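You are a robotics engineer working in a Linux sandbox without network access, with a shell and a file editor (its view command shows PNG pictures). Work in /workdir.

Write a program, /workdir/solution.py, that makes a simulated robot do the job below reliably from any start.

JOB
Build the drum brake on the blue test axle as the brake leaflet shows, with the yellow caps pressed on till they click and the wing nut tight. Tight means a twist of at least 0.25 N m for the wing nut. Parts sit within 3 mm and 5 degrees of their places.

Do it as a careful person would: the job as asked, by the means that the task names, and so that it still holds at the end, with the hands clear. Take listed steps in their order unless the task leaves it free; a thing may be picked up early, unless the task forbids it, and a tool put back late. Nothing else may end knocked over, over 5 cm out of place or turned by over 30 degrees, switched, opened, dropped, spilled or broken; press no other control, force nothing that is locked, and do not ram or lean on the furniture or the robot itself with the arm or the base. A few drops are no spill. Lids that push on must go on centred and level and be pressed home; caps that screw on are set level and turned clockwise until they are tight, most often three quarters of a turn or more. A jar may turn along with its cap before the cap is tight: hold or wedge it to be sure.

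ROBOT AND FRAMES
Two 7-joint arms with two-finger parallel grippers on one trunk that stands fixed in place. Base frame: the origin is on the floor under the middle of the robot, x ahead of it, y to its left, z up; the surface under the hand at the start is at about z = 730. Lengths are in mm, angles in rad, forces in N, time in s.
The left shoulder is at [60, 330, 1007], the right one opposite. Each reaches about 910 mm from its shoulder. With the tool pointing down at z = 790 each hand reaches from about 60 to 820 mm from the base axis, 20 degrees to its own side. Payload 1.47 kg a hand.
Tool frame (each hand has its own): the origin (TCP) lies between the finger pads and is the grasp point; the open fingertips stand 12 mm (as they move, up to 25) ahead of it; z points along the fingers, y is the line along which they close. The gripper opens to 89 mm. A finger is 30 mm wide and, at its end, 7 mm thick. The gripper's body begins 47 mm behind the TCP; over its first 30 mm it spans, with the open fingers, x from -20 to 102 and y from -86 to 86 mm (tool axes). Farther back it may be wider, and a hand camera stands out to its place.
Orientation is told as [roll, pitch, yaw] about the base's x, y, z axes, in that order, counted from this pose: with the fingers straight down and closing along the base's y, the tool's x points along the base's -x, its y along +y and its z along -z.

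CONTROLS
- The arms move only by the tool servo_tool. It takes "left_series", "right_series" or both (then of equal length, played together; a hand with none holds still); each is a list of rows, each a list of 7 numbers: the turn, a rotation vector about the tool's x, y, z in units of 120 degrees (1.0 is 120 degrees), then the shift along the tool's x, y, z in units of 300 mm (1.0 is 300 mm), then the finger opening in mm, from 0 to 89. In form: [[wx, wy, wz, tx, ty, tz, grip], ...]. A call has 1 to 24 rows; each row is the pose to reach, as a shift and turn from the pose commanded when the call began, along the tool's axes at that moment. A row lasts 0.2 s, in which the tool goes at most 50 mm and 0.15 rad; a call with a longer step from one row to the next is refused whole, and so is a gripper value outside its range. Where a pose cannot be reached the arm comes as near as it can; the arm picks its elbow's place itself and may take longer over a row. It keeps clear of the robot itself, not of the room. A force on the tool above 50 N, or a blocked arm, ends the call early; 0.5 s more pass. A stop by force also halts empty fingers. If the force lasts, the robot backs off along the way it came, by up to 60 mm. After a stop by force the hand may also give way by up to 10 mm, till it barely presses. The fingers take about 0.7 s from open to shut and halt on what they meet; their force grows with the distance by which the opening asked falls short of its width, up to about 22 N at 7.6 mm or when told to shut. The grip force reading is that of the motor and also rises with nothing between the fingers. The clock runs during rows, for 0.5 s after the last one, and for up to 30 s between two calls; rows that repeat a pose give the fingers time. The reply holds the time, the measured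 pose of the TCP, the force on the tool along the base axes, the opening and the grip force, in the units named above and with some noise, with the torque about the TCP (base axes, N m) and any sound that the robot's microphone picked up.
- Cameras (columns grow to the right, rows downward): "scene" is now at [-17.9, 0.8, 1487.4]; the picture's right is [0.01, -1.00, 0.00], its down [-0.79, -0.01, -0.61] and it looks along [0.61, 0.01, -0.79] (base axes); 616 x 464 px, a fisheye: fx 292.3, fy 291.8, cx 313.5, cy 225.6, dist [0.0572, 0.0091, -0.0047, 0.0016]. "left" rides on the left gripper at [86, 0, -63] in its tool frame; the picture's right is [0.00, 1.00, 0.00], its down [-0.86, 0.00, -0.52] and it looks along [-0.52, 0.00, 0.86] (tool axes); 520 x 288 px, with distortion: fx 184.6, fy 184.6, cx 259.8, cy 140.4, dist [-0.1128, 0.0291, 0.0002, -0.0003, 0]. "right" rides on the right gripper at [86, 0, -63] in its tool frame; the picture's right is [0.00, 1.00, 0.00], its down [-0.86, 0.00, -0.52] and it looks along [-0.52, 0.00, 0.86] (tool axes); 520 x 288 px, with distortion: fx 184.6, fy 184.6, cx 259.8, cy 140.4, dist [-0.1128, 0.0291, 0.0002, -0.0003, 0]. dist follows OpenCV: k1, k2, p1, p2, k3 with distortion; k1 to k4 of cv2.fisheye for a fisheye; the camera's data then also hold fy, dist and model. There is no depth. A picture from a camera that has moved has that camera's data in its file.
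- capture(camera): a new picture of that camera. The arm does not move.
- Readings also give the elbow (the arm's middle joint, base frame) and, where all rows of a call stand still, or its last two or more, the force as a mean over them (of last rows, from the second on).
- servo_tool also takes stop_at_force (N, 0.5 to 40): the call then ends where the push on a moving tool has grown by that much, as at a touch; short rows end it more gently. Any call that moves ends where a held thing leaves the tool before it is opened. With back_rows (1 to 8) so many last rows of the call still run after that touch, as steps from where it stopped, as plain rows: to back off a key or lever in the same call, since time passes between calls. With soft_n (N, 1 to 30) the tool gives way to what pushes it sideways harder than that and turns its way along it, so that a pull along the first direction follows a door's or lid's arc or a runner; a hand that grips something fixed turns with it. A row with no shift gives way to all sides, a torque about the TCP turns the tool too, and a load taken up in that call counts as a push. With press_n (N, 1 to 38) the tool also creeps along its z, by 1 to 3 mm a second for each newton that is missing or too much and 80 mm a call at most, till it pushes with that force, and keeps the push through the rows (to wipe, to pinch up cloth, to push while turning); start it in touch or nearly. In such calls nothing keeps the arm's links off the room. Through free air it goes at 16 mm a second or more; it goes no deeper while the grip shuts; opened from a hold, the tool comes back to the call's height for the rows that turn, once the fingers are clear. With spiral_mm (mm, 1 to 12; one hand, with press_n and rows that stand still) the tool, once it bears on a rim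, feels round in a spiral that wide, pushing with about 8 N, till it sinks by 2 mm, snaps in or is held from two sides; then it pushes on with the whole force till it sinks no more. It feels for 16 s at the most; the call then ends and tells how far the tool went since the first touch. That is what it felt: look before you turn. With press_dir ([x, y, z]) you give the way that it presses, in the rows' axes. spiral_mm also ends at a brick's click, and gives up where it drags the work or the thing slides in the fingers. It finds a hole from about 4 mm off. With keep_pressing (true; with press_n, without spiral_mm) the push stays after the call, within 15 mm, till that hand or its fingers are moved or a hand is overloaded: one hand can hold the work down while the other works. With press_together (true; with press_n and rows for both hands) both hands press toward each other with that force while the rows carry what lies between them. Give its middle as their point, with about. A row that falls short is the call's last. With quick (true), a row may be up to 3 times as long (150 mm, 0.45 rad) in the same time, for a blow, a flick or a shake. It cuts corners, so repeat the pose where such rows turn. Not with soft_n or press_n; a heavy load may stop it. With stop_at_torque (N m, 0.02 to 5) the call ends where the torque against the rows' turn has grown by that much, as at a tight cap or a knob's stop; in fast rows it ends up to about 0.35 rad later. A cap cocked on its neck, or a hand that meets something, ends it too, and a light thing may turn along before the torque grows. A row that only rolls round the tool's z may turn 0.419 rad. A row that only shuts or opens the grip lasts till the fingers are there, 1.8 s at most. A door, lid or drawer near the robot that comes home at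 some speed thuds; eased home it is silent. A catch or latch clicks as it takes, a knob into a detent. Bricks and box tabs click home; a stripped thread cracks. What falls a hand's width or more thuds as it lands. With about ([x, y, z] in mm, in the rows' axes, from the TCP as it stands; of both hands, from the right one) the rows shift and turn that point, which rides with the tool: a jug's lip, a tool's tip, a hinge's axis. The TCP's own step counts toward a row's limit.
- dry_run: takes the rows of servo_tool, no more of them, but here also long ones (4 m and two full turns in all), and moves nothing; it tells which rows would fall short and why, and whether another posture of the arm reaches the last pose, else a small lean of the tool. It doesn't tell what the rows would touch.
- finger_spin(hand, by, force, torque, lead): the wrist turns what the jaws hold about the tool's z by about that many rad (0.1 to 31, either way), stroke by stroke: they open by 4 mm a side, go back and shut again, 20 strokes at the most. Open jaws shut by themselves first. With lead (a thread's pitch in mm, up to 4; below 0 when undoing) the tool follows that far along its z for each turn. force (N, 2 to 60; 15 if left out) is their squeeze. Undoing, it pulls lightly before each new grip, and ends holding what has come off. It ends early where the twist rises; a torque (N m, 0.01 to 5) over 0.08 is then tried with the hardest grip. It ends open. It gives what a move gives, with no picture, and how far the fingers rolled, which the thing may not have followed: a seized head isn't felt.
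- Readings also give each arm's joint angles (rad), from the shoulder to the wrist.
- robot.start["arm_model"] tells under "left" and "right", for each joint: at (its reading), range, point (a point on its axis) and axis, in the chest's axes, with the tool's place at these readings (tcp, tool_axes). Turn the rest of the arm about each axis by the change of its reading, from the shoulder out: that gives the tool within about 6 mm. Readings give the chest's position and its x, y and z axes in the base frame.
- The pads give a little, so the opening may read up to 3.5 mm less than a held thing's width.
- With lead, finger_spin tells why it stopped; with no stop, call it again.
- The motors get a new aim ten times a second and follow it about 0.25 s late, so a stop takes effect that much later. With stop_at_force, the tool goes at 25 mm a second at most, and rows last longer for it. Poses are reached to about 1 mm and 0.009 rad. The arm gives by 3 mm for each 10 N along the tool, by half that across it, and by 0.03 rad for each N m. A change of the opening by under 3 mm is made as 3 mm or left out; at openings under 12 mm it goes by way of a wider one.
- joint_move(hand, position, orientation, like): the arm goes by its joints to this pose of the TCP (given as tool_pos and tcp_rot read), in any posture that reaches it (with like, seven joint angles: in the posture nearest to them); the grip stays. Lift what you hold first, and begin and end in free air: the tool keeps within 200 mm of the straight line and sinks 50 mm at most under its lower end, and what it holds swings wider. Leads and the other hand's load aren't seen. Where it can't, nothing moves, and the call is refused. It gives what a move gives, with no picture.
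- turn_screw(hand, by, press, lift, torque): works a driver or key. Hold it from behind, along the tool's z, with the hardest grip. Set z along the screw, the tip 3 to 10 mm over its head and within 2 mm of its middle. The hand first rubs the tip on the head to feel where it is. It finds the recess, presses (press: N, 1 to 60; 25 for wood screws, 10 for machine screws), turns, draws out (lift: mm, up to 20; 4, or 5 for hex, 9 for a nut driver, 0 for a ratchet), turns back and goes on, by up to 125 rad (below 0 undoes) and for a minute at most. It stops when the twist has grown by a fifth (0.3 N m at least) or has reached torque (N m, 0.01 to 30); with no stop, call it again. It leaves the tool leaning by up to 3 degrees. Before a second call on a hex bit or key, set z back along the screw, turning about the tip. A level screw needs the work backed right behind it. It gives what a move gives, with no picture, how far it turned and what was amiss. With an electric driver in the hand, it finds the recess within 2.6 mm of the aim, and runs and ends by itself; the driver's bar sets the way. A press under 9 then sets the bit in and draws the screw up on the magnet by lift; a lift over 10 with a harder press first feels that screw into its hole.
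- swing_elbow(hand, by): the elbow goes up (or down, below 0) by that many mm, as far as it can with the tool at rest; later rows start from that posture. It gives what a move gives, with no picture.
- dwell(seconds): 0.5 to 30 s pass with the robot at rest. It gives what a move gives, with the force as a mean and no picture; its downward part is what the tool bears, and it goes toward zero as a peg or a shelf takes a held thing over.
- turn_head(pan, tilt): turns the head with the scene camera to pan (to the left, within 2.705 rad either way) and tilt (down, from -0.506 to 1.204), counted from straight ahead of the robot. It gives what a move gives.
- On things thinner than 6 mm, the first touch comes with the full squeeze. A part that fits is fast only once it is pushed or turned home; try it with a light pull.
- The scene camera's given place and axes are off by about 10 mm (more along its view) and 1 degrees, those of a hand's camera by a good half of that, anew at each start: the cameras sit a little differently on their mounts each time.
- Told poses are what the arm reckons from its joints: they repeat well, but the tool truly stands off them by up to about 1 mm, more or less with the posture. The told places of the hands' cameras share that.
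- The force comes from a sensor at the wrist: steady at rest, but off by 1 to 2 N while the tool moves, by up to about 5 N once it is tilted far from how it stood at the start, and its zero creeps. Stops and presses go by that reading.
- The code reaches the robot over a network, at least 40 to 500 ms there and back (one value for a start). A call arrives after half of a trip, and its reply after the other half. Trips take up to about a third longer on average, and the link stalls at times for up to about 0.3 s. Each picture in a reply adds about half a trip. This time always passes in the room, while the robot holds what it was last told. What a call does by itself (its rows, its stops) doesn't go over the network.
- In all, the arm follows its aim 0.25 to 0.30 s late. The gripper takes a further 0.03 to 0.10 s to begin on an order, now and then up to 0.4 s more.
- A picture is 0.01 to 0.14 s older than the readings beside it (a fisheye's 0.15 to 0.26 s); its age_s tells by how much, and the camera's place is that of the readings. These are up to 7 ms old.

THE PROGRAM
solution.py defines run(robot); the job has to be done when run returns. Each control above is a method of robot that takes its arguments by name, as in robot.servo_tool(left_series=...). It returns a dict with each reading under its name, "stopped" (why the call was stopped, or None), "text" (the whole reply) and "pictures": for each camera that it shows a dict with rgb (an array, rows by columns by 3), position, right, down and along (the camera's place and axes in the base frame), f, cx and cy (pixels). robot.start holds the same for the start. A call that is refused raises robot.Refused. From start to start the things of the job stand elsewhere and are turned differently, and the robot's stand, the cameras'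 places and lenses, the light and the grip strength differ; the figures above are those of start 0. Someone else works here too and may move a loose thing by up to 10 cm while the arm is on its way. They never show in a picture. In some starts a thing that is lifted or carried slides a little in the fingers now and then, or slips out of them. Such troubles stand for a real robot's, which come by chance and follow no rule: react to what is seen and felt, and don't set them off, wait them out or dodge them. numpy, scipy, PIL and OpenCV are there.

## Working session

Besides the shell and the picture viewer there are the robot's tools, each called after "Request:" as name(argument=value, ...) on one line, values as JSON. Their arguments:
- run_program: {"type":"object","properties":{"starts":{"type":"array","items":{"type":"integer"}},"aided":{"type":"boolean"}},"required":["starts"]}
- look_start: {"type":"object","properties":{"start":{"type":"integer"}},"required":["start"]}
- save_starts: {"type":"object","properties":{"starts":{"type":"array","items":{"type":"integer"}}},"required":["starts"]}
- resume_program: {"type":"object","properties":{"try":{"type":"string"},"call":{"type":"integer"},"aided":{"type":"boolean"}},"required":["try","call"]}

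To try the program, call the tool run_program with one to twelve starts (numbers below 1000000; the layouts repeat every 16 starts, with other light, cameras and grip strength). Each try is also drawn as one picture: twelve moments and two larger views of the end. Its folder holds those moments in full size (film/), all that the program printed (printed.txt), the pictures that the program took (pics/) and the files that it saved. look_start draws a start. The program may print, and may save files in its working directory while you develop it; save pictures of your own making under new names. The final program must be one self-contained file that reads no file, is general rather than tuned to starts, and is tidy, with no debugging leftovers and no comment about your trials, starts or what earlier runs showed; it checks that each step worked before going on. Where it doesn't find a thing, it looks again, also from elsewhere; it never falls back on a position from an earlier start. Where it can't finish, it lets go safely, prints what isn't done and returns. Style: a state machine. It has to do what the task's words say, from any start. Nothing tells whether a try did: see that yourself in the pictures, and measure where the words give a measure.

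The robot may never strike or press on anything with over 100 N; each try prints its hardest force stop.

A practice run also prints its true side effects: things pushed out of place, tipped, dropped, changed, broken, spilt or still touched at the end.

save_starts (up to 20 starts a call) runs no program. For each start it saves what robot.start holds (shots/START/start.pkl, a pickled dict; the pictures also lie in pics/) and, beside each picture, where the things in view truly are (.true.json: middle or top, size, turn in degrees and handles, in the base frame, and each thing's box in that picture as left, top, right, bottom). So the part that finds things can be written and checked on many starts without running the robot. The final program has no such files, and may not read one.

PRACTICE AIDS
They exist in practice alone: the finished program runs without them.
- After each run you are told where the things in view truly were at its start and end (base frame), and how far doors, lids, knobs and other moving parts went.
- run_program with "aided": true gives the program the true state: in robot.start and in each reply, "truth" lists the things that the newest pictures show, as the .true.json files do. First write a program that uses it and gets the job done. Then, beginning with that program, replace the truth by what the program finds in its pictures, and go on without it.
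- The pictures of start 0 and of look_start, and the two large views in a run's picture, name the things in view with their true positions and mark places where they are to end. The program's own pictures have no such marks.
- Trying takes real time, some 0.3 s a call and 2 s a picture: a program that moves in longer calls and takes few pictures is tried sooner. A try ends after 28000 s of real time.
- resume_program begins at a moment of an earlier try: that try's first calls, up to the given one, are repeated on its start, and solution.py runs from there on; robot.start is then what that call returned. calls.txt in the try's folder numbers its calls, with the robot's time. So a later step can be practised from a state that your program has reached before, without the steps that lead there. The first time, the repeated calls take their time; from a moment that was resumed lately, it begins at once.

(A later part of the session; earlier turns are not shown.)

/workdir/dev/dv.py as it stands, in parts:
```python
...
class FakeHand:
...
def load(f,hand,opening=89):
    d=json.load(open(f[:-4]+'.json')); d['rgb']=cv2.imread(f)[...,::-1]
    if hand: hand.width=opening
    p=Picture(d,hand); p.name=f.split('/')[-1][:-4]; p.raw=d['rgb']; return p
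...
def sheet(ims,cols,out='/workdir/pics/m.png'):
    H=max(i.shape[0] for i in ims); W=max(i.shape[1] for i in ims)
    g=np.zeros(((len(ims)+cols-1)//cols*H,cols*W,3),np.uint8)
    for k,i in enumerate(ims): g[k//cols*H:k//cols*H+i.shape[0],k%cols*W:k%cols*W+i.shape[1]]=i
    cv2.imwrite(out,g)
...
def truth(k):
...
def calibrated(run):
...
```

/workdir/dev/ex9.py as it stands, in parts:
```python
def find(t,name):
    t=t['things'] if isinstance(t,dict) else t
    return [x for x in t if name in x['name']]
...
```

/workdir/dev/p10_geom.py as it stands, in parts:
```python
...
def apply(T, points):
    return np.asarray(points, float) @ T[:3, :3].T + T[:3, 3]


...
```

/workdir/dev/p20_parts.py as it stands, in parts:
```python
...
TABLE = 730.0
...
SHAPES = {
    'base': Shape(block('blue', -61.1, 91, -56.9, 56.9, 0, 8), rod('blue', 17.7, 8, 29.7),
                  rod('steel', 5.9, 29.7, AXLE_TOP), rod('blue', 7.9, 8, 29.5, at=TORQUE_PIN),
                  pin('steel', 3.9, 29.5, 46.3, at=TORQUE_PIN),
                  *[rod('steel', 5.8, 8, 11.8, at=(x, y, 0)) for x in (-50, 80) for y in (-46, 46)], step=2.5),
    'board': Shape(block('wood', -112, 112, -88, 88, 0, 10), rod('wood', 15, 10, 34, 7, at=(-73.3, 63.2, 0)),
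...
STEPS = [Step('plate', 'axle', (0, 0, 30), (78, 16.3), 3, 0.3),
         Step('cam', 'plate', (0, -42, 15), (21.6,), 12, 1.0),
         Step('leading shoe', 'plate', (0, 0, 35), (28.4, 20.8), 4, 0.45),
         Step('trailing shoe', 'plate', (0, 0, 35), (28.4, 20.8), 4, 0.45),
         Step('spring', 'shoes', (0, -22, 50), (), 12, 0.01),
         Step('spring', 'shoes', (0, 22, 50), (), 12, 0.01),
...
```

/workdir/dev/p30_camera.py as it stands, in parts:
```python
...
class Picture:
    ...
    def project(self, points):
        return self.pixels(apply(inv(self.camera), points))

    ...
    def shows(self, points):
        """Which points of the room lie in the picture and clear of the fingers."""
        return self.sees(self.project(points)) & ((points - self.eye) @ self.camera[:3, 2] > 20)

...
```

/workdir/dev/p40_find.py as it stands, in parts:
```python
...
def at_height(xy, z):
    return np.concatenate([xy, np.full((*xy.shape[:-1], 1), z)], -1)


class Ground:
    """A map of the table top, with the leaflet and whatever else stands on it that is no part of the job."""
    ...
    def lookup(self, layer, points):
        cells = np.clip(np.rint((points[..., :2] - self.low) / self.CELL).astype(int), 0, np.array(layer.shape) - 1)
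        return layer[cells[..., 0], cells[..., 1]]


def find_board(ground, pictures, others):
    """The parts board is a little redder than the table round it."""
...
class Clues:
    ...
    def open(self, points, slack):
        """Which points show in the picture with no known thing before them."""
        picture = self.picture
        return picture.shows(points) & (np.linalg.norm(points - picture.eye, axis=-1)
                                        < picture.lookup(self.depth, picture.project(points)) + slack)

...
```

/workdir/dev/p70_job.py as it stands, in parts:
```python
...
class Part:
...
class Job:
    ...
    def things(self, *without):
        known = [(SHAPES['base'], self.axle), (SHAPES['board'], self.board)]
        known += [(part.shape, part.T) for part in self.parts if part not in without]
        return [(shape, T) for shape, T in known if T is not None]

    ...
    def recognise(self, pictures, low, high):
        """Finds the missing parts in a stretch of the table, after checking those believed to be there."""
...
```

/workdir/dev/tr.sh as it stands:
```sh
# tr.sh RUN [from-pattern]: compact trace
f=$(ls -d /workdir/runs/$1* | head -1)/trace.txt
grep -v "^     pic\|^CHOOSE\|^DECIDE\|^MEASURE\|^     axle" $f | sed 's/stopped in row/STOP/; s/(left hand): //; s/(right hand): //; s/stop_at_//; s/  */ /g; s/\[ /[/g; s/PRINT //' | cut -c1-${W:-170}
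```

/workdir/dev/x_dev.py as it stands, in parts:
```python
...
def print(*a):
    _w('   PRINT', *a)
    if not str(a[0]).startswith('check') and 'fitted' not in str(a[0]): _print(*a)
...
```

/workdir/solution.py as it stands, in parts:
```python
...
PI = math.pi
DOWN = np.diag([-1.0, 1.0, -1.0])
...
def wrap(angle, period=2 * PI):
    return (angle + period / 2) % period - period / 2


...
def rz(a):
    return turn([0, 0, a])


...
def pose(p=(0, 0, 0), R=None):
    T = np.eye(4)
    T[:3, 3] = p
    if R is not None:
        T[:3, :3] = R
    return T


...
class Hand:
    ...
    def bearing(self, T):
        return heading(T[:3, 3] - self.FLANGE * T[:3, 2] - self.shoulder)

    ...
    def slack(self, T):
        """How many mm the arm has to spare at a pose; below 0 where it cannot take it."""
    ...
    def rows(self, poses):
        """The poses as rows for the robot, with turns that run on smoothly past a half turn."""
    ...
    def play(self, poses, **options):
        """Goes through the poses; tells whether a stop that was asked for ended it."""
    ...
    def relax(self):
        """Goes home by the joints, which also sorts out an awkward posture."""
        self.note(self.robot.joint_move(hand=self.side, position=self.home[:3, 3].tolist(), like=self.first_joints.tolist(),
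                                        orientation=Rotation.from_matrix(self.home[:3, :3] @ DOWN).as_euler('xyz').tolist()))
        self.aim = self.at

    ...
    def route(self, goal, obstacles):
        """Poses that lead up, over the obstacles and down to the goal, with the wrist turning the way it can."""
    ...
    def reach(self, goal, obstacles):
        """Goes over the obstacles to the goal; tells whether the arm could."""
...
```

View /workdir/pics/m.png

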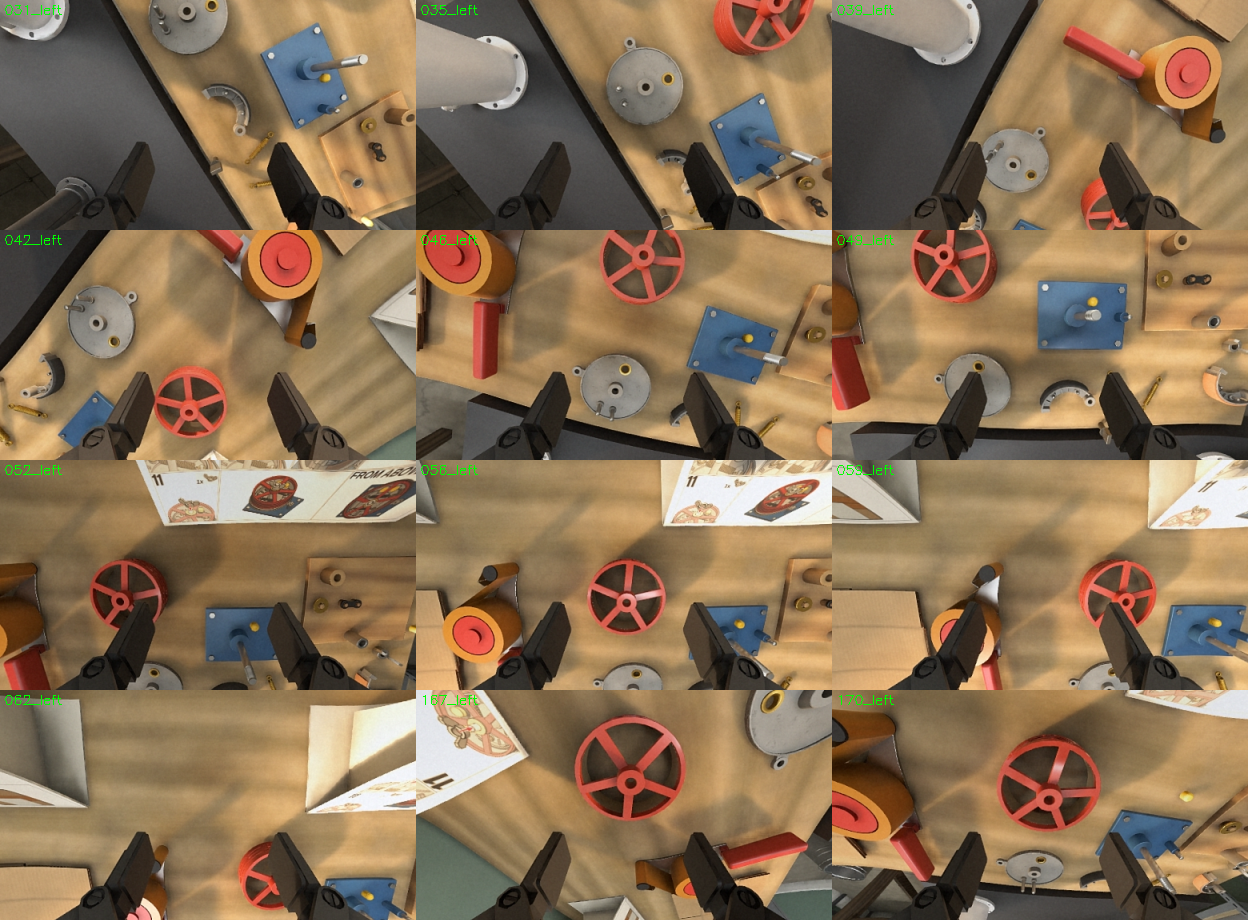

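```bash
cd /workdir/dev; sed -n '503,509p' ../runs/028_start33/calls.txt | cut -c1-330; grep -n "#50[0-9]" ../runs/028_start33/trace.txt | cut -c1-250; echo; sh tr.sh 028_start36 | grep -v "^ #\|^ cloud\|check held" | cut -c1-210 | tail -n 42
```

```text
503 677.5 s servo_tool
504 679.1 s servo_tool
505 681.5 s servo_tool
506 683.0 s servo_tool
507 684.0 s servo_tool
508 684.3 s dry_run
509 689.3 s servo_tool
312:     #505 {} 3 [ 134.4 -119.    24.8] F [-0.6 -0.3  2.4] M [40. 60. 10.] w 0.0 stopped in row 1 (right hand): the force  
314:RECOVER #505 t682 cpu125 spring
315:CHOOSE #507 t684 cpu125 
316:INSPECT #507 t684 cpu125 spring

INSPECT #580 t709 cpu163 spring
 near spring score 2426 match 0.72 moved 1.3 [731.7 74.2 733.6][-0. 0. -1.7]
INSPECT #589 t723 cpu165 spring
 near spring score 2699 match 0.81 moved 1.3 [731.7 74.5 734.8][-0. 0. -1.9]
 plan left cost 3.44 w 9.4 open 23.4 19.4 fall 0.0 tool [-10. 0. 21.3][0. 0. 180.] goal [581.8 144.2 734.6][-0. 0. -1.9]
PICK #598 t734 cpu166 spring
 dry: left hand would fall short: row 2, 3, 4 (row 2: joint 1 at its end (1 is at the shoulder); short by 27.0 mm and 0.0 rad; another posture of the arm reaches the last
 dry: left hand would fall short: row 2, 3, 4 (row 2: joint 1 at its end (1 is at the shoulder); short by 27.0 mm and 0.0 rad; another posture of the arm reaches the last
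 dry: left hand would fall short: row 2, 3, 4 (row 2: joint 1 at its end (1 is at the shoulder); short by 27.0 mm and 0.0 rad; another posture of the arm reaches the last
 dry: left hand would fall short: row 1 (row 1: joint 1 at its end (1 is at the shoulder); short by 3.0 mm and 0.0 rad; another posture of the arm reaches the last pose)
 pick: out of reach
RECOVER #608 t741 cpu167 spring
INSPECT #610 t743 cpu167 spring
 near spring score 2585 match 0.79 moved 0.6 [731.8 74.5 734.3][-0. 0. -2.1]
 plan left cost 4.04 w 79 open 89.0 89.0 fall 0.0 tool [0. 11. 12.3][0. 0. -90.] goal [581.8 144.2 734.6][-0. 0. -2.1]
PICK #619 t756 cpu168 spring
 dry: left hand would fall short: row 6, 7, 8, 9, 10, 11, 12 (row 6: joint 1 at its end (1 is at the shoulder); short by 5.0 mm and 0.227 rad; another posture of the arm 
 dry: left hand would fall short: row 7, 8, 9, 10, 11, 12 (row 7: joint 1 at its end (1 is at the shoulder); short by 2.0 mm and 0.192 rad; another posture of the arm rea
 dry: left hand would fall short: row 8, 9, 10, 11, 12 (row 8: joint 1 at its end (1 is at the shoulder); short by 3.0 mm and 0.332 rad; another posture of the arm reache
 dry: left hand would fall short: row 8, 9, 10, 11, 12 (row 8: joint 1 at its end (1 is at the shoulder); short by 3.0 mm and 0.332 rad; another posture of the arm reache
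 dry: left hand would fall short: row 8, 9, 10, 11, 12 (row 8: joint 1 at its end (1 is at the shoulder); short by 3.0 mm and 0.332 rad; another posture of the arm reache
 dry: left hand would fall short: row 8, 9, 10, 11, 12 (row 8: joint 1 at its end (1 is at the shoulder); short by 3.0 mm and 0.332 rad; another posture of the arm reache
 dry: left hand would fall short: row 8, 9, 10, 11, 12 (row 8: joint 1 at its end (1 is at the shoulder); short by 3.0 mm and 0.332 rad; another posture of the arm reache
 pick: out of reach
RECOVER #626 t756 cpu169 spring
INSPECT #628 t761 cpu169 spring
 near spring score 2734 match 0.82 moved 0.4 [731.8 74.5 734.7][-0. 0. -1.8]
 plan left cost 4.19 w 79 open 89.0 89.0 fall 0.0 tool [0. 11. 12.3][0. 0. 90.] goal [581.8 144.2 734.6][-0. 0. -1.8]
PICK #637 t771 cpu171 spring
 dry: left hand would fall short: row 7, 8, 9, 10, 11, 12 (row 7: joint 1 at its end (1 is at the shoulder); short by 2.0 mm and 0.122 rad; another posture of the arm rea
 dry: left hand would fall short: row 2, 3, 4 (row 2: joint 1 at its end (1 is at the shoulder); short by 15.0 mm and 0.0 rad; another posture of the arm reaches the last
 dry: left hand would fall short: row 2, 3, 4 (row 2: joint 1 at its end (1 is at the shoulder); short by 15.0 mm and 0.0 rad; another posture of the arm reaches the last
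 dry: left hand would fall short: row 2, 3, 4 (row 2: joint 1 at its end (1 is at the shoulder); short by 15.0 mm and 0.0 rad; another posture of the arm reaches the last
 dry: left hand would fall short: row 1 (row 1: joint 1 at its end (1 is at the shoulder); short by 8.0 mm and 0.0 rad; another posture of the arm reaches the last pose)
 pick: out of reach
RECOVER #645 t778 cpu171 spring
INSPECT #647 t781 cpu171 spring
 dry: left hand would fall short: row 5 (row 5: joint 1 at its end (1 is at the shoulder); short by 12.0 mm and 0.122 rad; another posture of the arm reaches the last pos
 near spring score 2399 match 0.75 moved 0.4 [731.6 74.7 734.5][-0. 0. -2.]
GIVE_UP #657 t794 cpu173 spring
 not done: spring, spring, link, cap, cap, sleeve, drum, washer, nut
FINISH #657 t794 cpu173 spring
```

```bash
cd /workdir/dev; cat arm0.py | head -30; python3 - <<'E'
import pickle,numpy as np
np.set_printoptions(precision=3,suppress=True,linewidth=200)
for k in (0,4):
  s=pickle.load(open('/workdir/shots/%d/start.pkl'%k,'rb'))
  m=s['arm_model']
  print([k for k in s if k not in('pictures','arm_model','text')])
  for side in m:
    print(side)
    v=m[side]
    if isinstance(v,dict):
      for a,b in v.items():
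        if a=='joints':
          for j in b: print('  ',j)
        else: print('  ',a,b)
  print(s['chest position'],s['chest axes'])
E
grep -h "dry:" ../runs/02[578]*/trace.txt | sed 's/.*(row [0-9]*: //; s/; short by.*rad;/;/' | cut -c1-110 | sort | uniq -c | sort -rn | head -20
```

```text
# development harness: arm with 4x4 poses
np.set_printoptions(precision=2,suppress=True,linewidth=200)
NOM=pose([86,0,-63],Rotation.from_matrix(np.stack([[0,1,0],[-0.8556,0,-0.5177],[-0.5177,0,0.8556]],1)).as_matrix())
def tip(g): return math.sqrt(55**2-(g/2-9)**2)-29.9
def tool(p,yaw,pitch=0,roll=0): return pose(p,rz(rad(yaw))@ry(rad(pitch))@rx(rad(roll))@DOWN)
def at(x,y,z,yaw): return pose([x,y,z],rz(rad(yaw)))
class Arm:
    def __init__(s,robot,side):
        s.r,s.side=robot,side; s.read(robot.start); s.aim=s.at.copy(); s.g=min(89,s.width)
    def read(s,r):
        k=s.side+'_'
        s.at=pose(r[k+'tool_pos'],Rotation.from_euler('xyz',r[k+'tcp_rot']).as_matrix()@DOWN)
        s.force=np.array(r[k+'wrist_force']); s.torque=np.array(r[k+'ft_torque']); s.width=r[k+'gripper_width']; s.q=np.array(r[k+'joint angles']); s.reply=r; s.ff=r[k+'finger_force']
    def play(s,poses,g,**kw):
        rows=[]
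        for T in poses:
            D=inv(s.aim)@T; rows.append([*map(float,turn_vector(D[:3,:3])/rad(120)),*map(float,D[:3,3]/300),float(g)])
        r=s.r.servo_tool(**{s.side+'_series':rows},**kw); s.read(r); s.g=g; s.aim=poses[-1].copy()
        if r['stopped'] or np.linalg.norm(s.at[:3,3]-s.aim[:3,3])>5 or any(k in kw for k in('soft_n','press_n')):
            if not kw: print('!!',s.side,r['stopped'],s.at[:3,3],s.aim[:3,3])
            if 'left the tool' in str(r['stopped']): raise SystemExit
            s.aim=s.at.copy()
        return r
    def go(s,T=None,g=None,step=45,astep=0.14,hold=0,**kw):
        T=s.aim if T is None else T; g=s.g if g is None else g; A=s.aim.copy()
        w=turn_vector(A[:3,:3].T@T[:3,:3]); d=T[:3,3]-A[:3,3]
        n=int(max(1,np.ceil(np.linalg.norm(d)/step),np.ceil(np.linalg.norm(w)/astep)))
        poses=[pose(A[:3,3]+d*k/n,A[:3,:3]@turn(w*k/n)) for k in range(1,n+1)]; poses+=[poses[-1]]*hold
        for i in range(0,len(poses),24):
            r=s.play(poses[i:i+24],g,**kw)
['stopped', 't', 'left_tool_pos', 'left_tcp_rot', 'left_wrist_force', 'left_ft_torque', 'left_gripper_width', 'left_finger_force', 'left_joint angles', 'left_elbow', 'right_tool_pos', 'right_tcp_rot', 'right_wrist_force', 'right_ft_torque', 'right_gripper_width', 'right_finger_force', 'right_joint angles', 'right_elbow', 'chest position', 'chest axes', 'head pan, tilt']
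left
   at [0.97581, -0.35308, -0.30788, 2.01743, -0.10437, 1.46102, -2.44329]
   range [[-3.05433, 3.05433], [-2.02458, 2.05949], [-3.05433, 3.05433], [-0.05236, 3.15905], [-3.05433, 3.05433], [-1.65806, 3.10669], [-3.05433, 3.05433]]
   point [[60.0, 330.0, 0.0], [60.0, 330.0, 0.0], [3.2, 413.9, 274.9], [42.7, 384.0, 292.2], [315.3, 166.2, 331.8], [315.3, 166.2, 331.8], [373.6, 117.2, 235.0]]
   axis [[0.0, 0.0, -1.0], [0.8282, 0.5604, 0.0], [0.1938, -0.2864, -0.9383], [0.6299, 0.7696, -0.1048], [-0.7621, 0.6384, 0.108], [0.6421, 0.7666, -0.0012], [-0.0004, 0.002, 1.0]]
   slides [False, False, False, False, False, False, False]
   tcp [373.7, 116.9, 85.2]
   tool_axes [[-1.0, -0.0012, -0.0004], [-0.0012, 1.0, -0.002], [0.0004, -0.002, -1.0]]
right
   at [1.3282, -0.70511, -0.71611, 2.06472, -0.4407, 1.64009, -2.43212]
   range [[-3.05433, 3.05433], [-2.02458, 2.05949], [-3.05433, 3.05433], [-0.05236, 3.15905], [-3.05433, 3.05433], [-1.65806, 3.10669], [-3.05433, 3.05433]]
   point [[60.0, -330.0, 0.0], [60.0, -330.0, 0.0], [14.4, -514.4, 223.1], [55.1, -493.4, 248.8], [332.0, -298.8, 342.5], [332.0, -298.8, 342.5], [389.6, -249.3, 245.5]]
   axis [[0.0, 0.0, 1.0], [-0.9707, 0.2402, 0.0], [-0.1557, -0.6292, 0.7615], [-0.6122, 0.6665, 0.4255], [0.7564, 0.6504, 0.0695], [-0.652, 0.7582, 0.0001], [0.0001, 0.0002, -1.0]]
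   slides [False, False, False, False, False, False, False]
   tcp [389.7, -249.2, 95.7]
   tool_axes [[-1.0, -0.0007, -0.0001], [-0.0007, 1.0, 0.0002], [0.0001, 0.0002, -1.0]]
[-0.0, -0.0, 1007.0] [[1.0, 0.0004, 0.0], [-0.0004, 1.0, 0.0], [0.0, 0.0, 1.0]]
['stopped', 't', 'left_tool_pos', 'left_tcp_rot', 'left_wrist_force', 'left_ft_torque', 'left_gripper_width', 'left_finger_force', 'left_joint angles', 'left_elbow', 'right_tool_pos', 'right_tcp_rot', 'right_wrist_force', 'right_ft_torque', 'right_gripper_width', 'right_finger_force', 'right_joint angles', 'right_elbow', 'chest position', 'chest axes', 'head pan, tilt']
left
   at [1.32959, -0.25988, -0.77999, 2.05896, -0.18989, 1.27479, -2.51956]
   range [[-3.05433, 3.05433], [-2.02458, 2.05949], [-3.05433, 3.05433], [-0.05236, 3.15905], [-3.05433, 3.05433], [-1.65806, 3.10669], [-3.05433, 3.05433]]
   point [[60.0, 330.0, 0.0], [60.0, 330.0, 0.0], [42.0, 403.1, 283.2], [86.5, 376.9, 292.7], [379.1, 184.8, 265.6], [379.1, 184.8, 265.6], [440.9, 140.4, 168.6]]
   axis [[0.0, 0.0, -1.0], [0.971, 0.2389, 0.0], [0.0614, -0.2496, -0.9664], [0.528, 0.8298, -0.1808], [-0.7769, 0.5579, 0.2918], [0.5833, 0.8123, -0.0003], [0.0003, 0.0002, 1.0]]
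   slides [False, False, False, False, False, False, False]
   tcp [440.8, 140.4, 18.8]
   tool_axes [[-1.0, 0.0008, 0.0003], [0.0008, 1.0, -0.0002], [-0.0003, -0.0002, -1.0]]
right
   at [1.37933, -0.58591, -0.79151, 2.09387, -0.40666, 1.49453, -2.42583]
   range [[-3.05433, 3.05433], [-2.02458, 2.05949], [-3.05433, 3.05433], [-0.05236, 3.15905], [-3.05433, 3.05433], [-1.65806, 3.10669], [-3.05433, 3.05433]]
   point [[60.0, -330.0, 0.0], [60.0, -330.0, 0.0], [29.2, -489.1, 244.1], [71.7, -466.0, 264.5], [354.3, -262.1, 308.3], [354.3, -262.1, 308.3], [411.6, -212.7, 211.0]]
   axis [[0.0, 0.0, 1.0], [-0.9817, 0.1902, 0.0], [-0.1052, -0.5428, 0.8332], [-0.5771, 0.7156, 0.3934], [0.7541, 0.6519, -0.0796], [-0.654, 0.7565, -0.001], [-0.0018, -0.003, -1.0]]
   slides [False, False, False, False, False, False, False]
   tcp [411.3, -213.2, 61.2]
   tool_axes [[-1.0, 0.0028, 0.0018], [0.0028, 1.0, -0.003], [-0.0018, -0.003, -1.0]]
[-0.1, 0.1, 1006.9] [[1.0, 0.0004, 0.0], [-0.0004, 1.0, 0.0], [0.0, 0.0, 1.0]]
     90 joint 1 at its end (1 is at the shoulder); another posture of the arm reaches the last pose)
      3 the arm would meet the other arm; no clear posture reaches the last pose from here; it does with the tool turn
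```

```bash
cd /workdir/dev; cat > ex14.py <<'E'

def run(robot):
    np.set_printoptions(precision=2, suppress=True, linewidth=200)
    f=open('out.txt','w')
    def w(*a): print(*a,file=f,flush=True)
    H=[Hand(robot,'left'),Hand(robot,'right')]; none=np.zeros((0,3))
    for h in H: h.reach(h.home,none); w(h.side,'home',h.joints)
    for h in H:
      for branch in (0,1):
        if branch:
            q=h.joints.copy(); q[0]=wrap(q[0]+PI); q[1]*=-1; q[2]=np.clip(wrap(q[2]+PI),-3,3); h.first_joints=q
            t0=robot.dwell(seconds=0.5)['t']
            try: h.relax()
            except robot.Refused as e: w('refused',e)
            w('flipped',q,h.joints,robot.dwell(seconds=0.5)['t']-t0)
        for x,y in ((300,330),(220,330),(200,150),(200,0),(220,-100),(300,-200),(450,-200),(450,0),(600,-80),(600,100),(720,70),(730,330),(600,430),(450,430),(450,250),(300,430)):
            T=pose([x,y*h.sign,850],DOWN); T=pose(T[:3,3],rz(h.bearing(T)+PI)@DOWN)
            path=h.route(T,none); picks = sorted({*np.linspace(0, len(path) - 1, 12).astype(int)})
            text=robot.dry_run(**h.rows([path[k] for k in picks]))['text']
            if 'short' in text: w(h.side,x,y,'slack %.0f'%h.slack(T),text[text.find('(row'):][:150]); continue
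            h.play(path+[T]); r=robot.dwell(seconds=0.5)
            w(h.side,x,y,'slack %.0f'%h.slack(T),h.joints,np.array(r[h.side+'_elbow']).round())
        h.reach(h.home,none); w(h.side,'home',h.joints)
E
cat p[0-9][0-9]_*.py ex14.py > ../solution.py
```

```text
(no output)
```

Request:
run_program(starts=[0])

```text
start 0: the program crashed; ended at 164 s after 133 calls; force stops 1, the hardest at 50 N; side effects: none; picture: runs/029_start0/film.png
truly, at the start (base frame, mm): backing plate middle [354.0, 282.0, 749.0], turned 97.0 degrees; brake cam middle [375.0, 116.0, 752.0], turned 75.0 degrees; leading shoe middle [314.0, -53.0, 741.0], turned -180.0 degrees; trailing shoe middle [334.0, -175.0, 741.0], turned -5.0 degrees; return spring middle [528.0, 171.0, 735.0], turned 45.0 degrees; return spring middle [452.0, -276.0, 745.0], turned -153.0 degrees; link plate middle [523.0, -154.0, 749.0], turned -91.0 degrees; axle sleeve middle [590.0, 21.0, 744.0], turned 95.0 degrees; brake drum middle [564.0, 301.0, 756.0], turned -96.0 degrees; axle washer middle [524.0, -91.0, 749.0], turned -91.0 degrees; pin cap middle [674.0, -294.0, 736.0], turned -129.0 degrees; pin cap middle [376.0, -319.0, 736.0], turned 67.0 degrees; wing nut middle [596.0, -311.0, 744.0], turned 92.0 degrees; brake parts board middle [523.0, -179.0, 747.0], turned -91.0 degrees
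truly, at the end (base frame, mm): backing plate middle [354.0, 282.0, 749.0], turned 97.0 degrees; brake cam middle [375.0, 116.0, 752.0], turned 75.0 degrees; leading shoe middle [314.0, -53.0, 741.0], turned -180.0 degrees; trailing shoe middle [334.0, -175.0, 741.0], turned -5.0 degrees; return spring middle [528.0, 171.0, 735.0], turned 45.0 degrees; return spring middle [452.0, -276.0, 745.0], turned -153.0 degrees; link plate middle [523.0, -154.0, 749.0], turned -91.0 degrees; axle sleeve middle [590.0, 21.0, 744.0], turned 95.0 degrees; brake drum middle [564.0, 301.0, 756.0], turned -96.0 degrees; axle washer middle [524.0, -91.0, 749.0], turned -91.0 degrees; pin cap middle [674.0, -294.0, 736.0], turned -129.0 degrees; pin cap middle [376.0, -319.0, 736.0], turned 67.0 degrees; wing nut middle [596.0, -311.0, 744.0], turned 92.0 degrees; brake parts board middle [523.0, -179.0, 747.0], turned -91.0 degrees; brake leaflet middle [810.0, -10.0, 863.0], turned -92.0 degrees; red tape gun middle [443.0, 492.0, 759.0], turned 5.0 degrees
truly, parts that move: brown carton right bottom flap turns from 90 (shut) to 0 (open) degrees: -0 at the start, -0 to -0 on the way, -0 at the end; brown carton right wall turns from 90 (shut) to 0 (open) degrees: 2 at the start, 2 to 2 on the way, 2 at the end; brown carton back bottom flap turns from 90 (shut) to 0 (open) degrees: 0 at the start, 0 to 0 on the way, 0 at the end; brown carton back top flap turns from 90 (shut) to 0 (open) degrees: 0 at the start, 0 to 0 on the way, 0 at the end
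Traceback (most recent call last):
  File "solution.py", line 2117, in run
    h.play(path+[T]); r=robot.dwell(seconds=0.5)
    ~~~~~~^^^^^^^^^^
  File "solution.py", line 1221, in play
    raise Snag(stopped)
<run_path>.Snag: stopped in row 3 (right hand): the force on the tool passed its limit at 50 N (the readings are from after the stop); the commanded pose is now the measured one
```

```bash
cat /workdir/runs/029*/out.txt
```

```text
left home [ 0.34 -0.91 -0.5   2.5  -0.39  1.49 -1.88]
right home [ 0.63 -1.07 -0.64  2.49 -0.55  1.62 -1.67]
left 300 330 slack -3 [-0.03 -0.68  0.03  2.98  0.03  0.84 -0.02] [ -85.  324. 1267.]
left 220 330 slack -67 [ 0.49 -1.42 -0.66  3.16 -0.67  1.41  0.5 ] [-175.  492. 1092.]
left 200 150 slack -13 [ 1.43 -0.86 -0.61  2.99 -0.55  0.99  0.41] [  62.  526. 1231.]
left 200 0 slack 80 [ 1.9  -0.24 -0.74  2.6  -0.25  0.73  0.19] [ 104.  349. 1301.]
left 220 -100 slack 100 [ 2.    0.19 -0.8   2.24  0.19  0.78 -0.14] [  56.  232. 1288.]
left 300 -200 slack 127 [ 1.71  0.61 -0.68  1.7   0.44  0.99 -0.28] [  65.  127. 1225.]
left 450 -200 slack 52 [ 1.35  0.87 -0.66  1.25  0.54  1.19 -0.27] [ 146.   92. 1163.]
left 450 0 slack 140 [ 1.54  0.44 -0.91  2.03  0.45  0.88 -0.32] [ 105.  178. 1259.]
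left 600 -80 slack 32 [ 1.03  0.98 -0.71  1.08  0.61  1.27 -0.26] [ 225.  119. 1137.]
left 600 100 slack 122 [ 1.09  0.7  -0.86  1.67  0.6   1.05 -0.37] [ 195.  158. 1209.]
left 720 70 slack 1 [ 0.62  1.15 -0.69  0.72  0.63  1.41 -0.2 ] [ 310.  192. 1089.]
left 730 330 slack 40 [ 0.46  0.99 -0.83  1.14  0.7   1.28 -0.32] [ 314.  247. 1138.]
left 600 430 slack 142 [ 0.68  0.67 -1.03  1.84  0.67  1.03 -0.43] [ 245.  237. 1221.]
left 450 430 slack 131 [ 1.4   0.37 -1.67  2.43  0.52  0.81 -0.39] [ 128.  239. 1282.]
left 450 250 slack 130 [ 1.87  0.44 -1.68  2.44  0.59  0.85 -0.45] [  75.  201. 1275.]
left 300 430 slack 15 [ 2.    0.78 -2.31  2.88  0.68  0.97 -0.52] [  20.  149. 1240.]
left home [ 2.32  0.82 -2.83  2.52  0.22  1.42 -2.57]
flipped [-0.83 -0.82  0.31  2.52  0.22  1.42 -2.57] [-0.75 -0.8   0.25  2.52  0.18  1.41 -2.52] 6.0
left 300 330 slack -3 [-0.93 -1.1   1.    2.9   0.92  1.23 -0.71] [ -54.  105. 1165.]
left 220 330 slack -67 [ 0.5  -1.43 -0.67  3.16 -0.67  1.41  0.51] [-174.  495. 1090.]
left 200 150 slack -13 [ 1.45 -0.86 -0.63  2.99 -0.57  0.99  0.43] [  66.  528. 1229.]
left 200 0 slack 80 [ 1.94 -0.24 -0.78  2.6  -0.27  0.73  0.2 ] [ 107.  350. 1300.]
left 220 -100 slack 100 [ 2.03  0.19 -0.83  2.24  0.19  0.78 -0.14] [  55.  232. 1288.]
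left 300 -200 slack 127 [ 1.72  0.61 -0.7   1.71  0.45  0.99 -0.29] [  63.  127. 1224.]
left 450 -200 slack 52 [ 1.36  0.88 -0.68  1.25  0.55  1.19 -0.28] [ 144.   90. 1162.]
left 450 0 slack 140 [ 1.56  0.45 -0.93  2.02  0.46  0.89 -0.33] [ 103.  176. 1258.]
left 600 -80 slack 32 [ 1.02  0.98 -0.69  1.07  0.58  1.27 -0.25] [ 226.  121. 1138.]
left 600 100 slack 122 [ 1.1   0.7  -0.88  1.67  0.61  1.06 -0.38] [ 194.  156. 1208.]
left 720 70 slack 1 [ 0.62  1.16 -0.7   0.7   0.64  1.42 -0.19] [ 311.  192. 1088.]
left 730 330 slack 40 [ 0.47  1.   -0.85  1.14  0.72  1.29 -0.33] [ 314.  245. 1137.]
left 600 430 slack 142 [ 0.7   0.67 -1.05  1.83  0.68  1.04 -0.45] [ 245.  234. 1219.]
left 450 430 slack 131 [ 1.4   0.38 -1.67  2.43  0.53  0.82 -0.4 ] [ 129.  238. 1281.]
left 450 250 slack 130 [ 1.88  0.45 -1.69  2.44  0.61  0.85 -0.45] [  73.  198. 1273.]
left 300 430 slack 15 [ 1.99  0.78 -2.31  2.88  0.68  0.97 -0.52] [  21.  149. 1240.]
left home [ 2.31  0.82 -2.83  2.52  0.23  1.42 -2.57]
right 300 330 slack -3 [ 0.23 -0.7  -0.28  2.98 -0.23  0.85  0.17] [ -82. -379. 1264.]
right 220 330 slack -67 [ 0.49 -1.43 -0.66  3.16 -0.66  1.41  0.5 ] [-175. -492. 1091.]
right 200 150 slack -13 [ 1.44 -0.86 -0.62  2.99 -0.56  0.99  0.43] [  65. -527. 1230.]
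right 200 0 slack 80 [ 1.92 -0.24 -0.76  2.6  -0.26  0.73  0.2 ] [ 106. -350. 1300.]
right 220 -100 slack 100 [ 2.02  0.19 -0.82  2.24  0.2   0.78 -0.15] [  55. -232. 1288.]
right 300 -200 slack 127 [ 1.7   0.61 -0.67  1.7   0.43  0.99 -0.28] [  67. -127. 1225.]
right 450 -200 slack 52 [ 1.35  0.88 -0.67  1.25  0.54  1.19 -0.27] [ 146.  -91. 1163.]
right 450 0 slack 140 [ 1.56  0.44 -0.93  2.03  0.46  0.88 -0.32] [ 104. -176. 1258.]
```

Request:
save_starts(starts=[200,201,202,203,204,205,206,207,208,209,210,211,212,213,214,215,216,217,218,219])

```text
shots/200: start.pkl, pics/000_scene.true.json, pics/000_right.true.json, pics/000_left.true.json
shots/201: start.pkl, pics/000_scene.true.json, pics/000_right.true.json, pics/000_left.true.json
shots/202: start.pkl, pics/000_scene.true.json, pics/000_right.true.json, pics/000_left.true.json
shots/203: start.pkl, pics/000_scene.true.json, pics/000_right.true.json, pics/000_left.true.json
shots/204: start.pkl, pics/000_scene.true.json, pics/000_right.true.json, pics/000_left.true.json
shots/205: start.pkl, pics/000_scene.true.json, pics/000_right.true.json, pics/000_left.true.json
shots/206: start.pkl, pics/000_scene.true.json, pics/000_right.true.json, pics/000_left.true.json
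shots/207: start.pkl, pics/000_scene.true.json, pics/000_right.true.json, pics/000_left.true.json
shots/208: start.pkl, pics/000_scene.true.json, pics/000_right.true.json, pics/000_left.true.json
shots/209: start.pkl, pics/000_scene.true.json, pics/000_right.true.json, pics/000_left.true.json
shots/210: start.pkl, pics/000_scene.true.json, pics/000_right.true.json, pics/000_left.true.json
shots/211: start.pkl, pics/000_scene.true.json, pics/000_right.true.json, pics/000_left.true.json
shots/212: start.pkl, pics/000_scene.true.json, pics/000_right.true.json, pics/000_left.true.json
shots/213: start.pkl, pics/000_scene.true.json, pics/000_right.true.json, pics/000_left.true.json
shots/214: start.pkl, pics/000_scene.true.json, pics/000_right.true.json, pics/000_left.true.json
shots/215: start.pkl, pics/000_scene.true.json, pics/000_right.true.json, pics/000_left.true.json
shots/216: start.pkl, pics/000_scene.true.json, pics/000_right.true.json, pics/000_left.true.json
shots/217: start.pkl, pics/000_scene.true.json, pics/000_right.true.json, pics/000_left.true.json
shots/218: start.pkl, pics/000_scene.true.json, pics/000_right.true.json, pics/000_left.true.json
shots/219: start.pkl, pics/000_scene.true.json, pics/000_right.true.json, pics/000_left.true.json
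```

```bash
cd /workdir/dev
python3 - <<'E'
import cv2,numpy as np
ims=[]
for k in list(range(16))+list(range(200,220)):
    im=cv2.imread(f'/workdir/shots/{k}/pics/000_scene.png')[110:350,150:480]; im=cv2.resize(im,None,fx=0.62,fy=0.62,interpolation=cv2.INTER_AREA); cv2.putText(im,str(k),(4,14),0,0.45,(0,255,0),1); ims.append(im)
cv2.imwrite('/workdir/pics/m.png',np.vstack([np.hstack(ims[k:k+6]) for k in range(0,36,6)]))
E
```

```text
(no output)
```

View /workdir/pics/m.png

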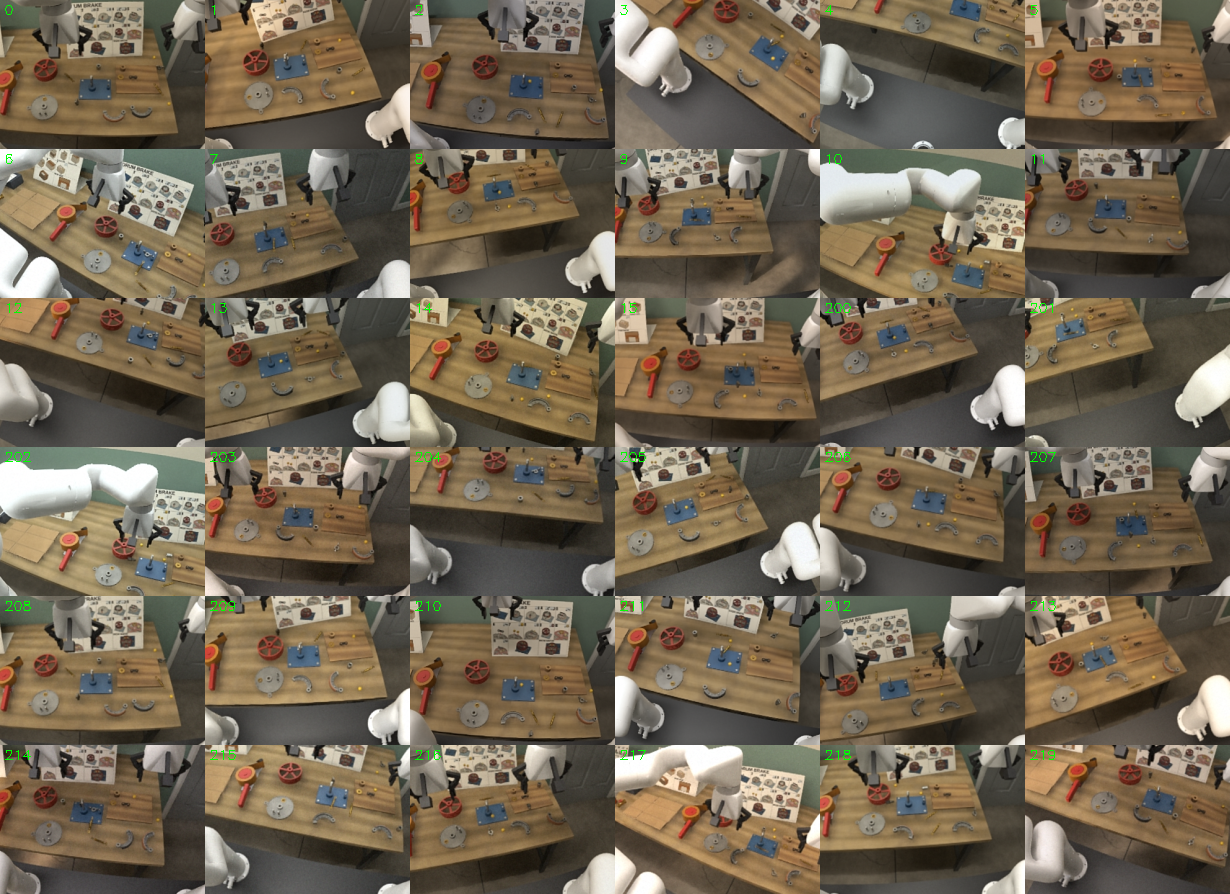

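```bash
cd /workdir/dev; cat >> dv.py <<'E'
def session(run, upto=10**9, since=0):
    """pictures of a try with the hands' calibration of its last state"""
    d=glob.glob(f'/workdir/runs/{run}*')[0]; S=pickle.load(open(d+'/states.pkl','rb')); last=S['states'][-1]
    H={s:FakeHand(s,v[0]) for s,v in zip(('left','right'),last['hands'])}
    for h,v in zip(H.values(),last['hands']): h.wood=v[1]
    files=[f for f in sorted(glob.glob(d+'/pics/*.png'),key=lambda f:int(f.split('/')[-1].split('_')[0])) if 'scene' not in f and '/000_' not in f]
    P=[]
    for f,(n,side,w) in zip(files,S['pics']):
        if since<=n<=upto: p=load(f,H[side],w); p.number=n; p.side=side; P.append(p)
    g=Ground.__new__(Ground); g.__dict__.update(S['ground'] or {})
    return S['states'],H,P,g
E
cat > t13.py <<'E'
from dv import *
ims=[]
for run in sys.argv[1:]:
    S,H,P,g=session(run,104); A=S[-1]['axle']
    for side in H:
        X=[]
        for p in P:
            if p.side!=side: continue
            pts=at_height(g.xy[(g.table)&(np.abs(g.xy[...,1]-A[1,3])<330)&(g.xy[...,0]<A[0,3]+180)],TABLE); pts=pts[p.shows(pts)]
            X.append(p.lookup(p.colours,p.project(pts)))
        X=np.vstack(X)
        for a,b,ra,rb in ((2,1,(-1.5,1),(-.4,.6)),(0,1,(-.5,.5),(-.4,.6))):
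            h=np.histogram2d(X[:,b],X[:,a],bins=150,range=(rb,ra))[0]; h=np.log1p(h); im=cv2.applyColorMap((255*h/h.max()).astype(np.uint8)[::-1],cv2.COLORMAP_INFERNO); ims.append(cv2.resize(im,None,fx=2,fy=2,interpolation=0))
sheet(ims,4)
E
timeout 300 python3 t13.py 028_start34 028_start33 028_start36
```

```text
(no output)
```

View /workdir/pics/m.png

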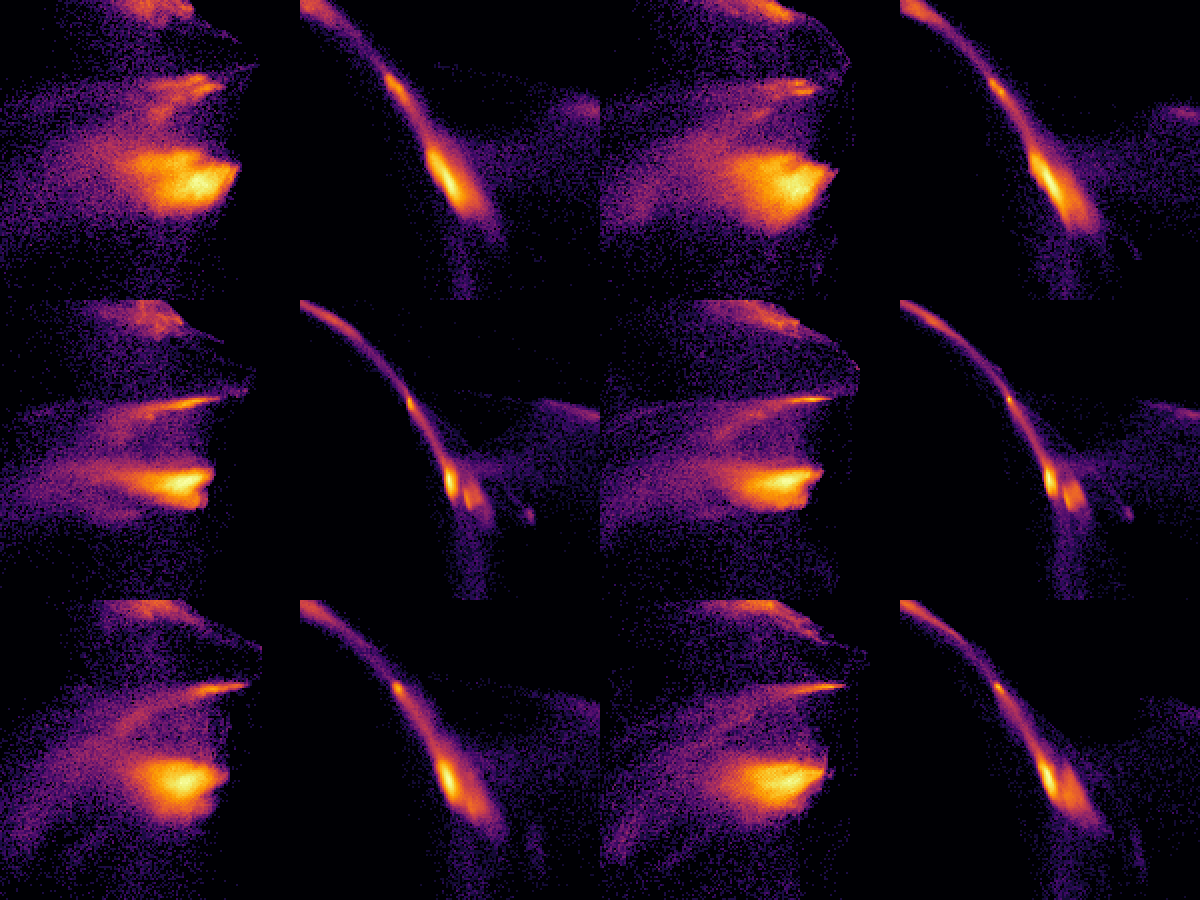

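```bash
cd /workdir/dev; cat > t14.py <<'E'
# offline survey recognition: t14.py [-p] RUN...
from dv import *
import resource,cProfile,pstats
def survey(run):
    if run.startswith('020'):
        H,P=calibrated(run); A=H['right'].axle; k=int(run.split('start')[1])
    else:
        S,H,P,g=session(run,10**9 if 0 else [s for s in pickle.load(open(glob.glob(f'/workdir/runs/{run}*')[0]+'/states.pkl','rb'))['states'] if s['state']=='choose'][0]['call']); A=[s for s in S if s['state']=='choose'][0]['axle']; k=int(run.split('start')[1])
    for p in P: del p.raw
    j=Job.__new__(Job); j.parts=[Part(s.name) for s in STEPS]; j.axle=A; j.board=None; j.steps=list(STEPS)
    t=time.process_time(); j.ground=Ground(P,A); j.board=find_board(j.ground,P,j.things())
    j.recognise(P,A[:2,3]-[310,500],A[:2,3]+[370,450])
    T=truth(k); out=[]
    for name,at in [(p.name,p.T) for p in j.parts]+[('board',j.board)]:
        if at is None: out.append(name+' MISSING'); continue
        e=min([np.linalg.norm(apply(at,SHAPES[name].middle)-t['centre']) for n,_,t in T if n==name] or [-1])
        if e>4 or e<0: out.append('%s %.0f'%(name,e))
    print(run,len(P),'cpu %.0f'%(time.process_time()-t),'rss %.0f'%(resource.getrusage(0).ru_maxrss/1024),'foreign %d'%j.ground.foreign.sum(),out,flush=True)
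    return j
if __name__=='__main__':
    a=sys.argv[1:]
    if a[0]=='-p':
        cProfile.run('survey(a[1])','/tmp/prof'); pstats.Stats('/tmp/prof').sort_stats('cumtime').print_stats(32)
    else:
        for r in a: survey(r)
E
timeout 500 python3 t14.py -p 028_start33 | cut -c1-150
```

```text
028_start33 32 cpu 79 rss 1177 foreign 8327 []
Fri Dec 25 10:13:42 2026    /tmp/prof

         6204426 function calls (6203812 primitive calls) in 71.064 seconds

   Ordered by: cumulative time
   List reduced from 508 to 32 due to restriction <32>

   ncalls  tottime  percall  cumtime  percall filename:lineno(function)
        1    0.000    0.000   71.065   71.065 {built-in method builtins.exec}
        1    0.001    0.001   71.065   71.065 <string>:1(<module>)
        1    0.002    0.002   71.064   71.064 /workdir/dev/t14.py:4(survey)
        1    0.002    0.002   66.779   66.779 sol:1683(recognise)
       39    0.006    0.000   52.318    1.341 sol:1075(explain)
       74    0.053    0.001   52.309    0.707 sol:1042(search)
2266/1862    0.077    0.000   45.086    0.024 {built-in method builtins.sum}
     1120    4.617    0.004   43.517    0.039 sol:922(scan)
      533    0.010    0.000   37.911    0.071 sol:1057(<genexpr>)
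    17828   21.320    0.001   21.320    0.001 {method 'take' of 'numpy.ndarray' objects}
        2    2.117    1.058   14.403    7.201 sol:984(clouds)
     2948    2.135    0.001   10.000    0.003 sol:249(hides)
       64    0.003    0.000    9.408    0.147 sol:982(<lambda>)
       64    2.975    0.046    9.405    0.147 sol:881(__init__)
      104    0.209    0.002    9.311    0.090 sol:682(fit)
       74    0.009    0.000    7.786    0.105 sol:1012(refine)
    72088    0.223    0.000    7.664    0.000 sol:590(project)
    18232    0.651    0.000    7.558    0.000 sol:296(aspect)
     2751    2.763    0.001    7.441    0.003 sol:244(filled)
      744    0.033    0.000    6.531    0.009 sol:633(outline)
       74    0.020    0.000    5.703    0.077 sol:1026(tip)
      871    0.010    0.000    5.626    0.006 sol:1034(<genexpr>)
    76480    4.482    0.000    5.452    0.000 sol:554(pixels)
    19900    0.483    0.000    5.168    0.000 sol:641(across)
      744    0.045    0.000    4.465    0.006 sol:290(outline)
       13    0.888    0.068    3.499    0.269 sol:231(grid)
        1    0.015    0.015    3.331    3.331 sol:839(find_board)
     1700    0.109    0.000    2.690    0.002 sol:280(lines)
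   154670    2.612    0.000    2.668    0.000 sol:64(apply)
       32    2.023    0.063    2.232    0.070 sol:564(tones)
     5834    0.382    0.000    2.220    0.000 sol:162(limbs)
```

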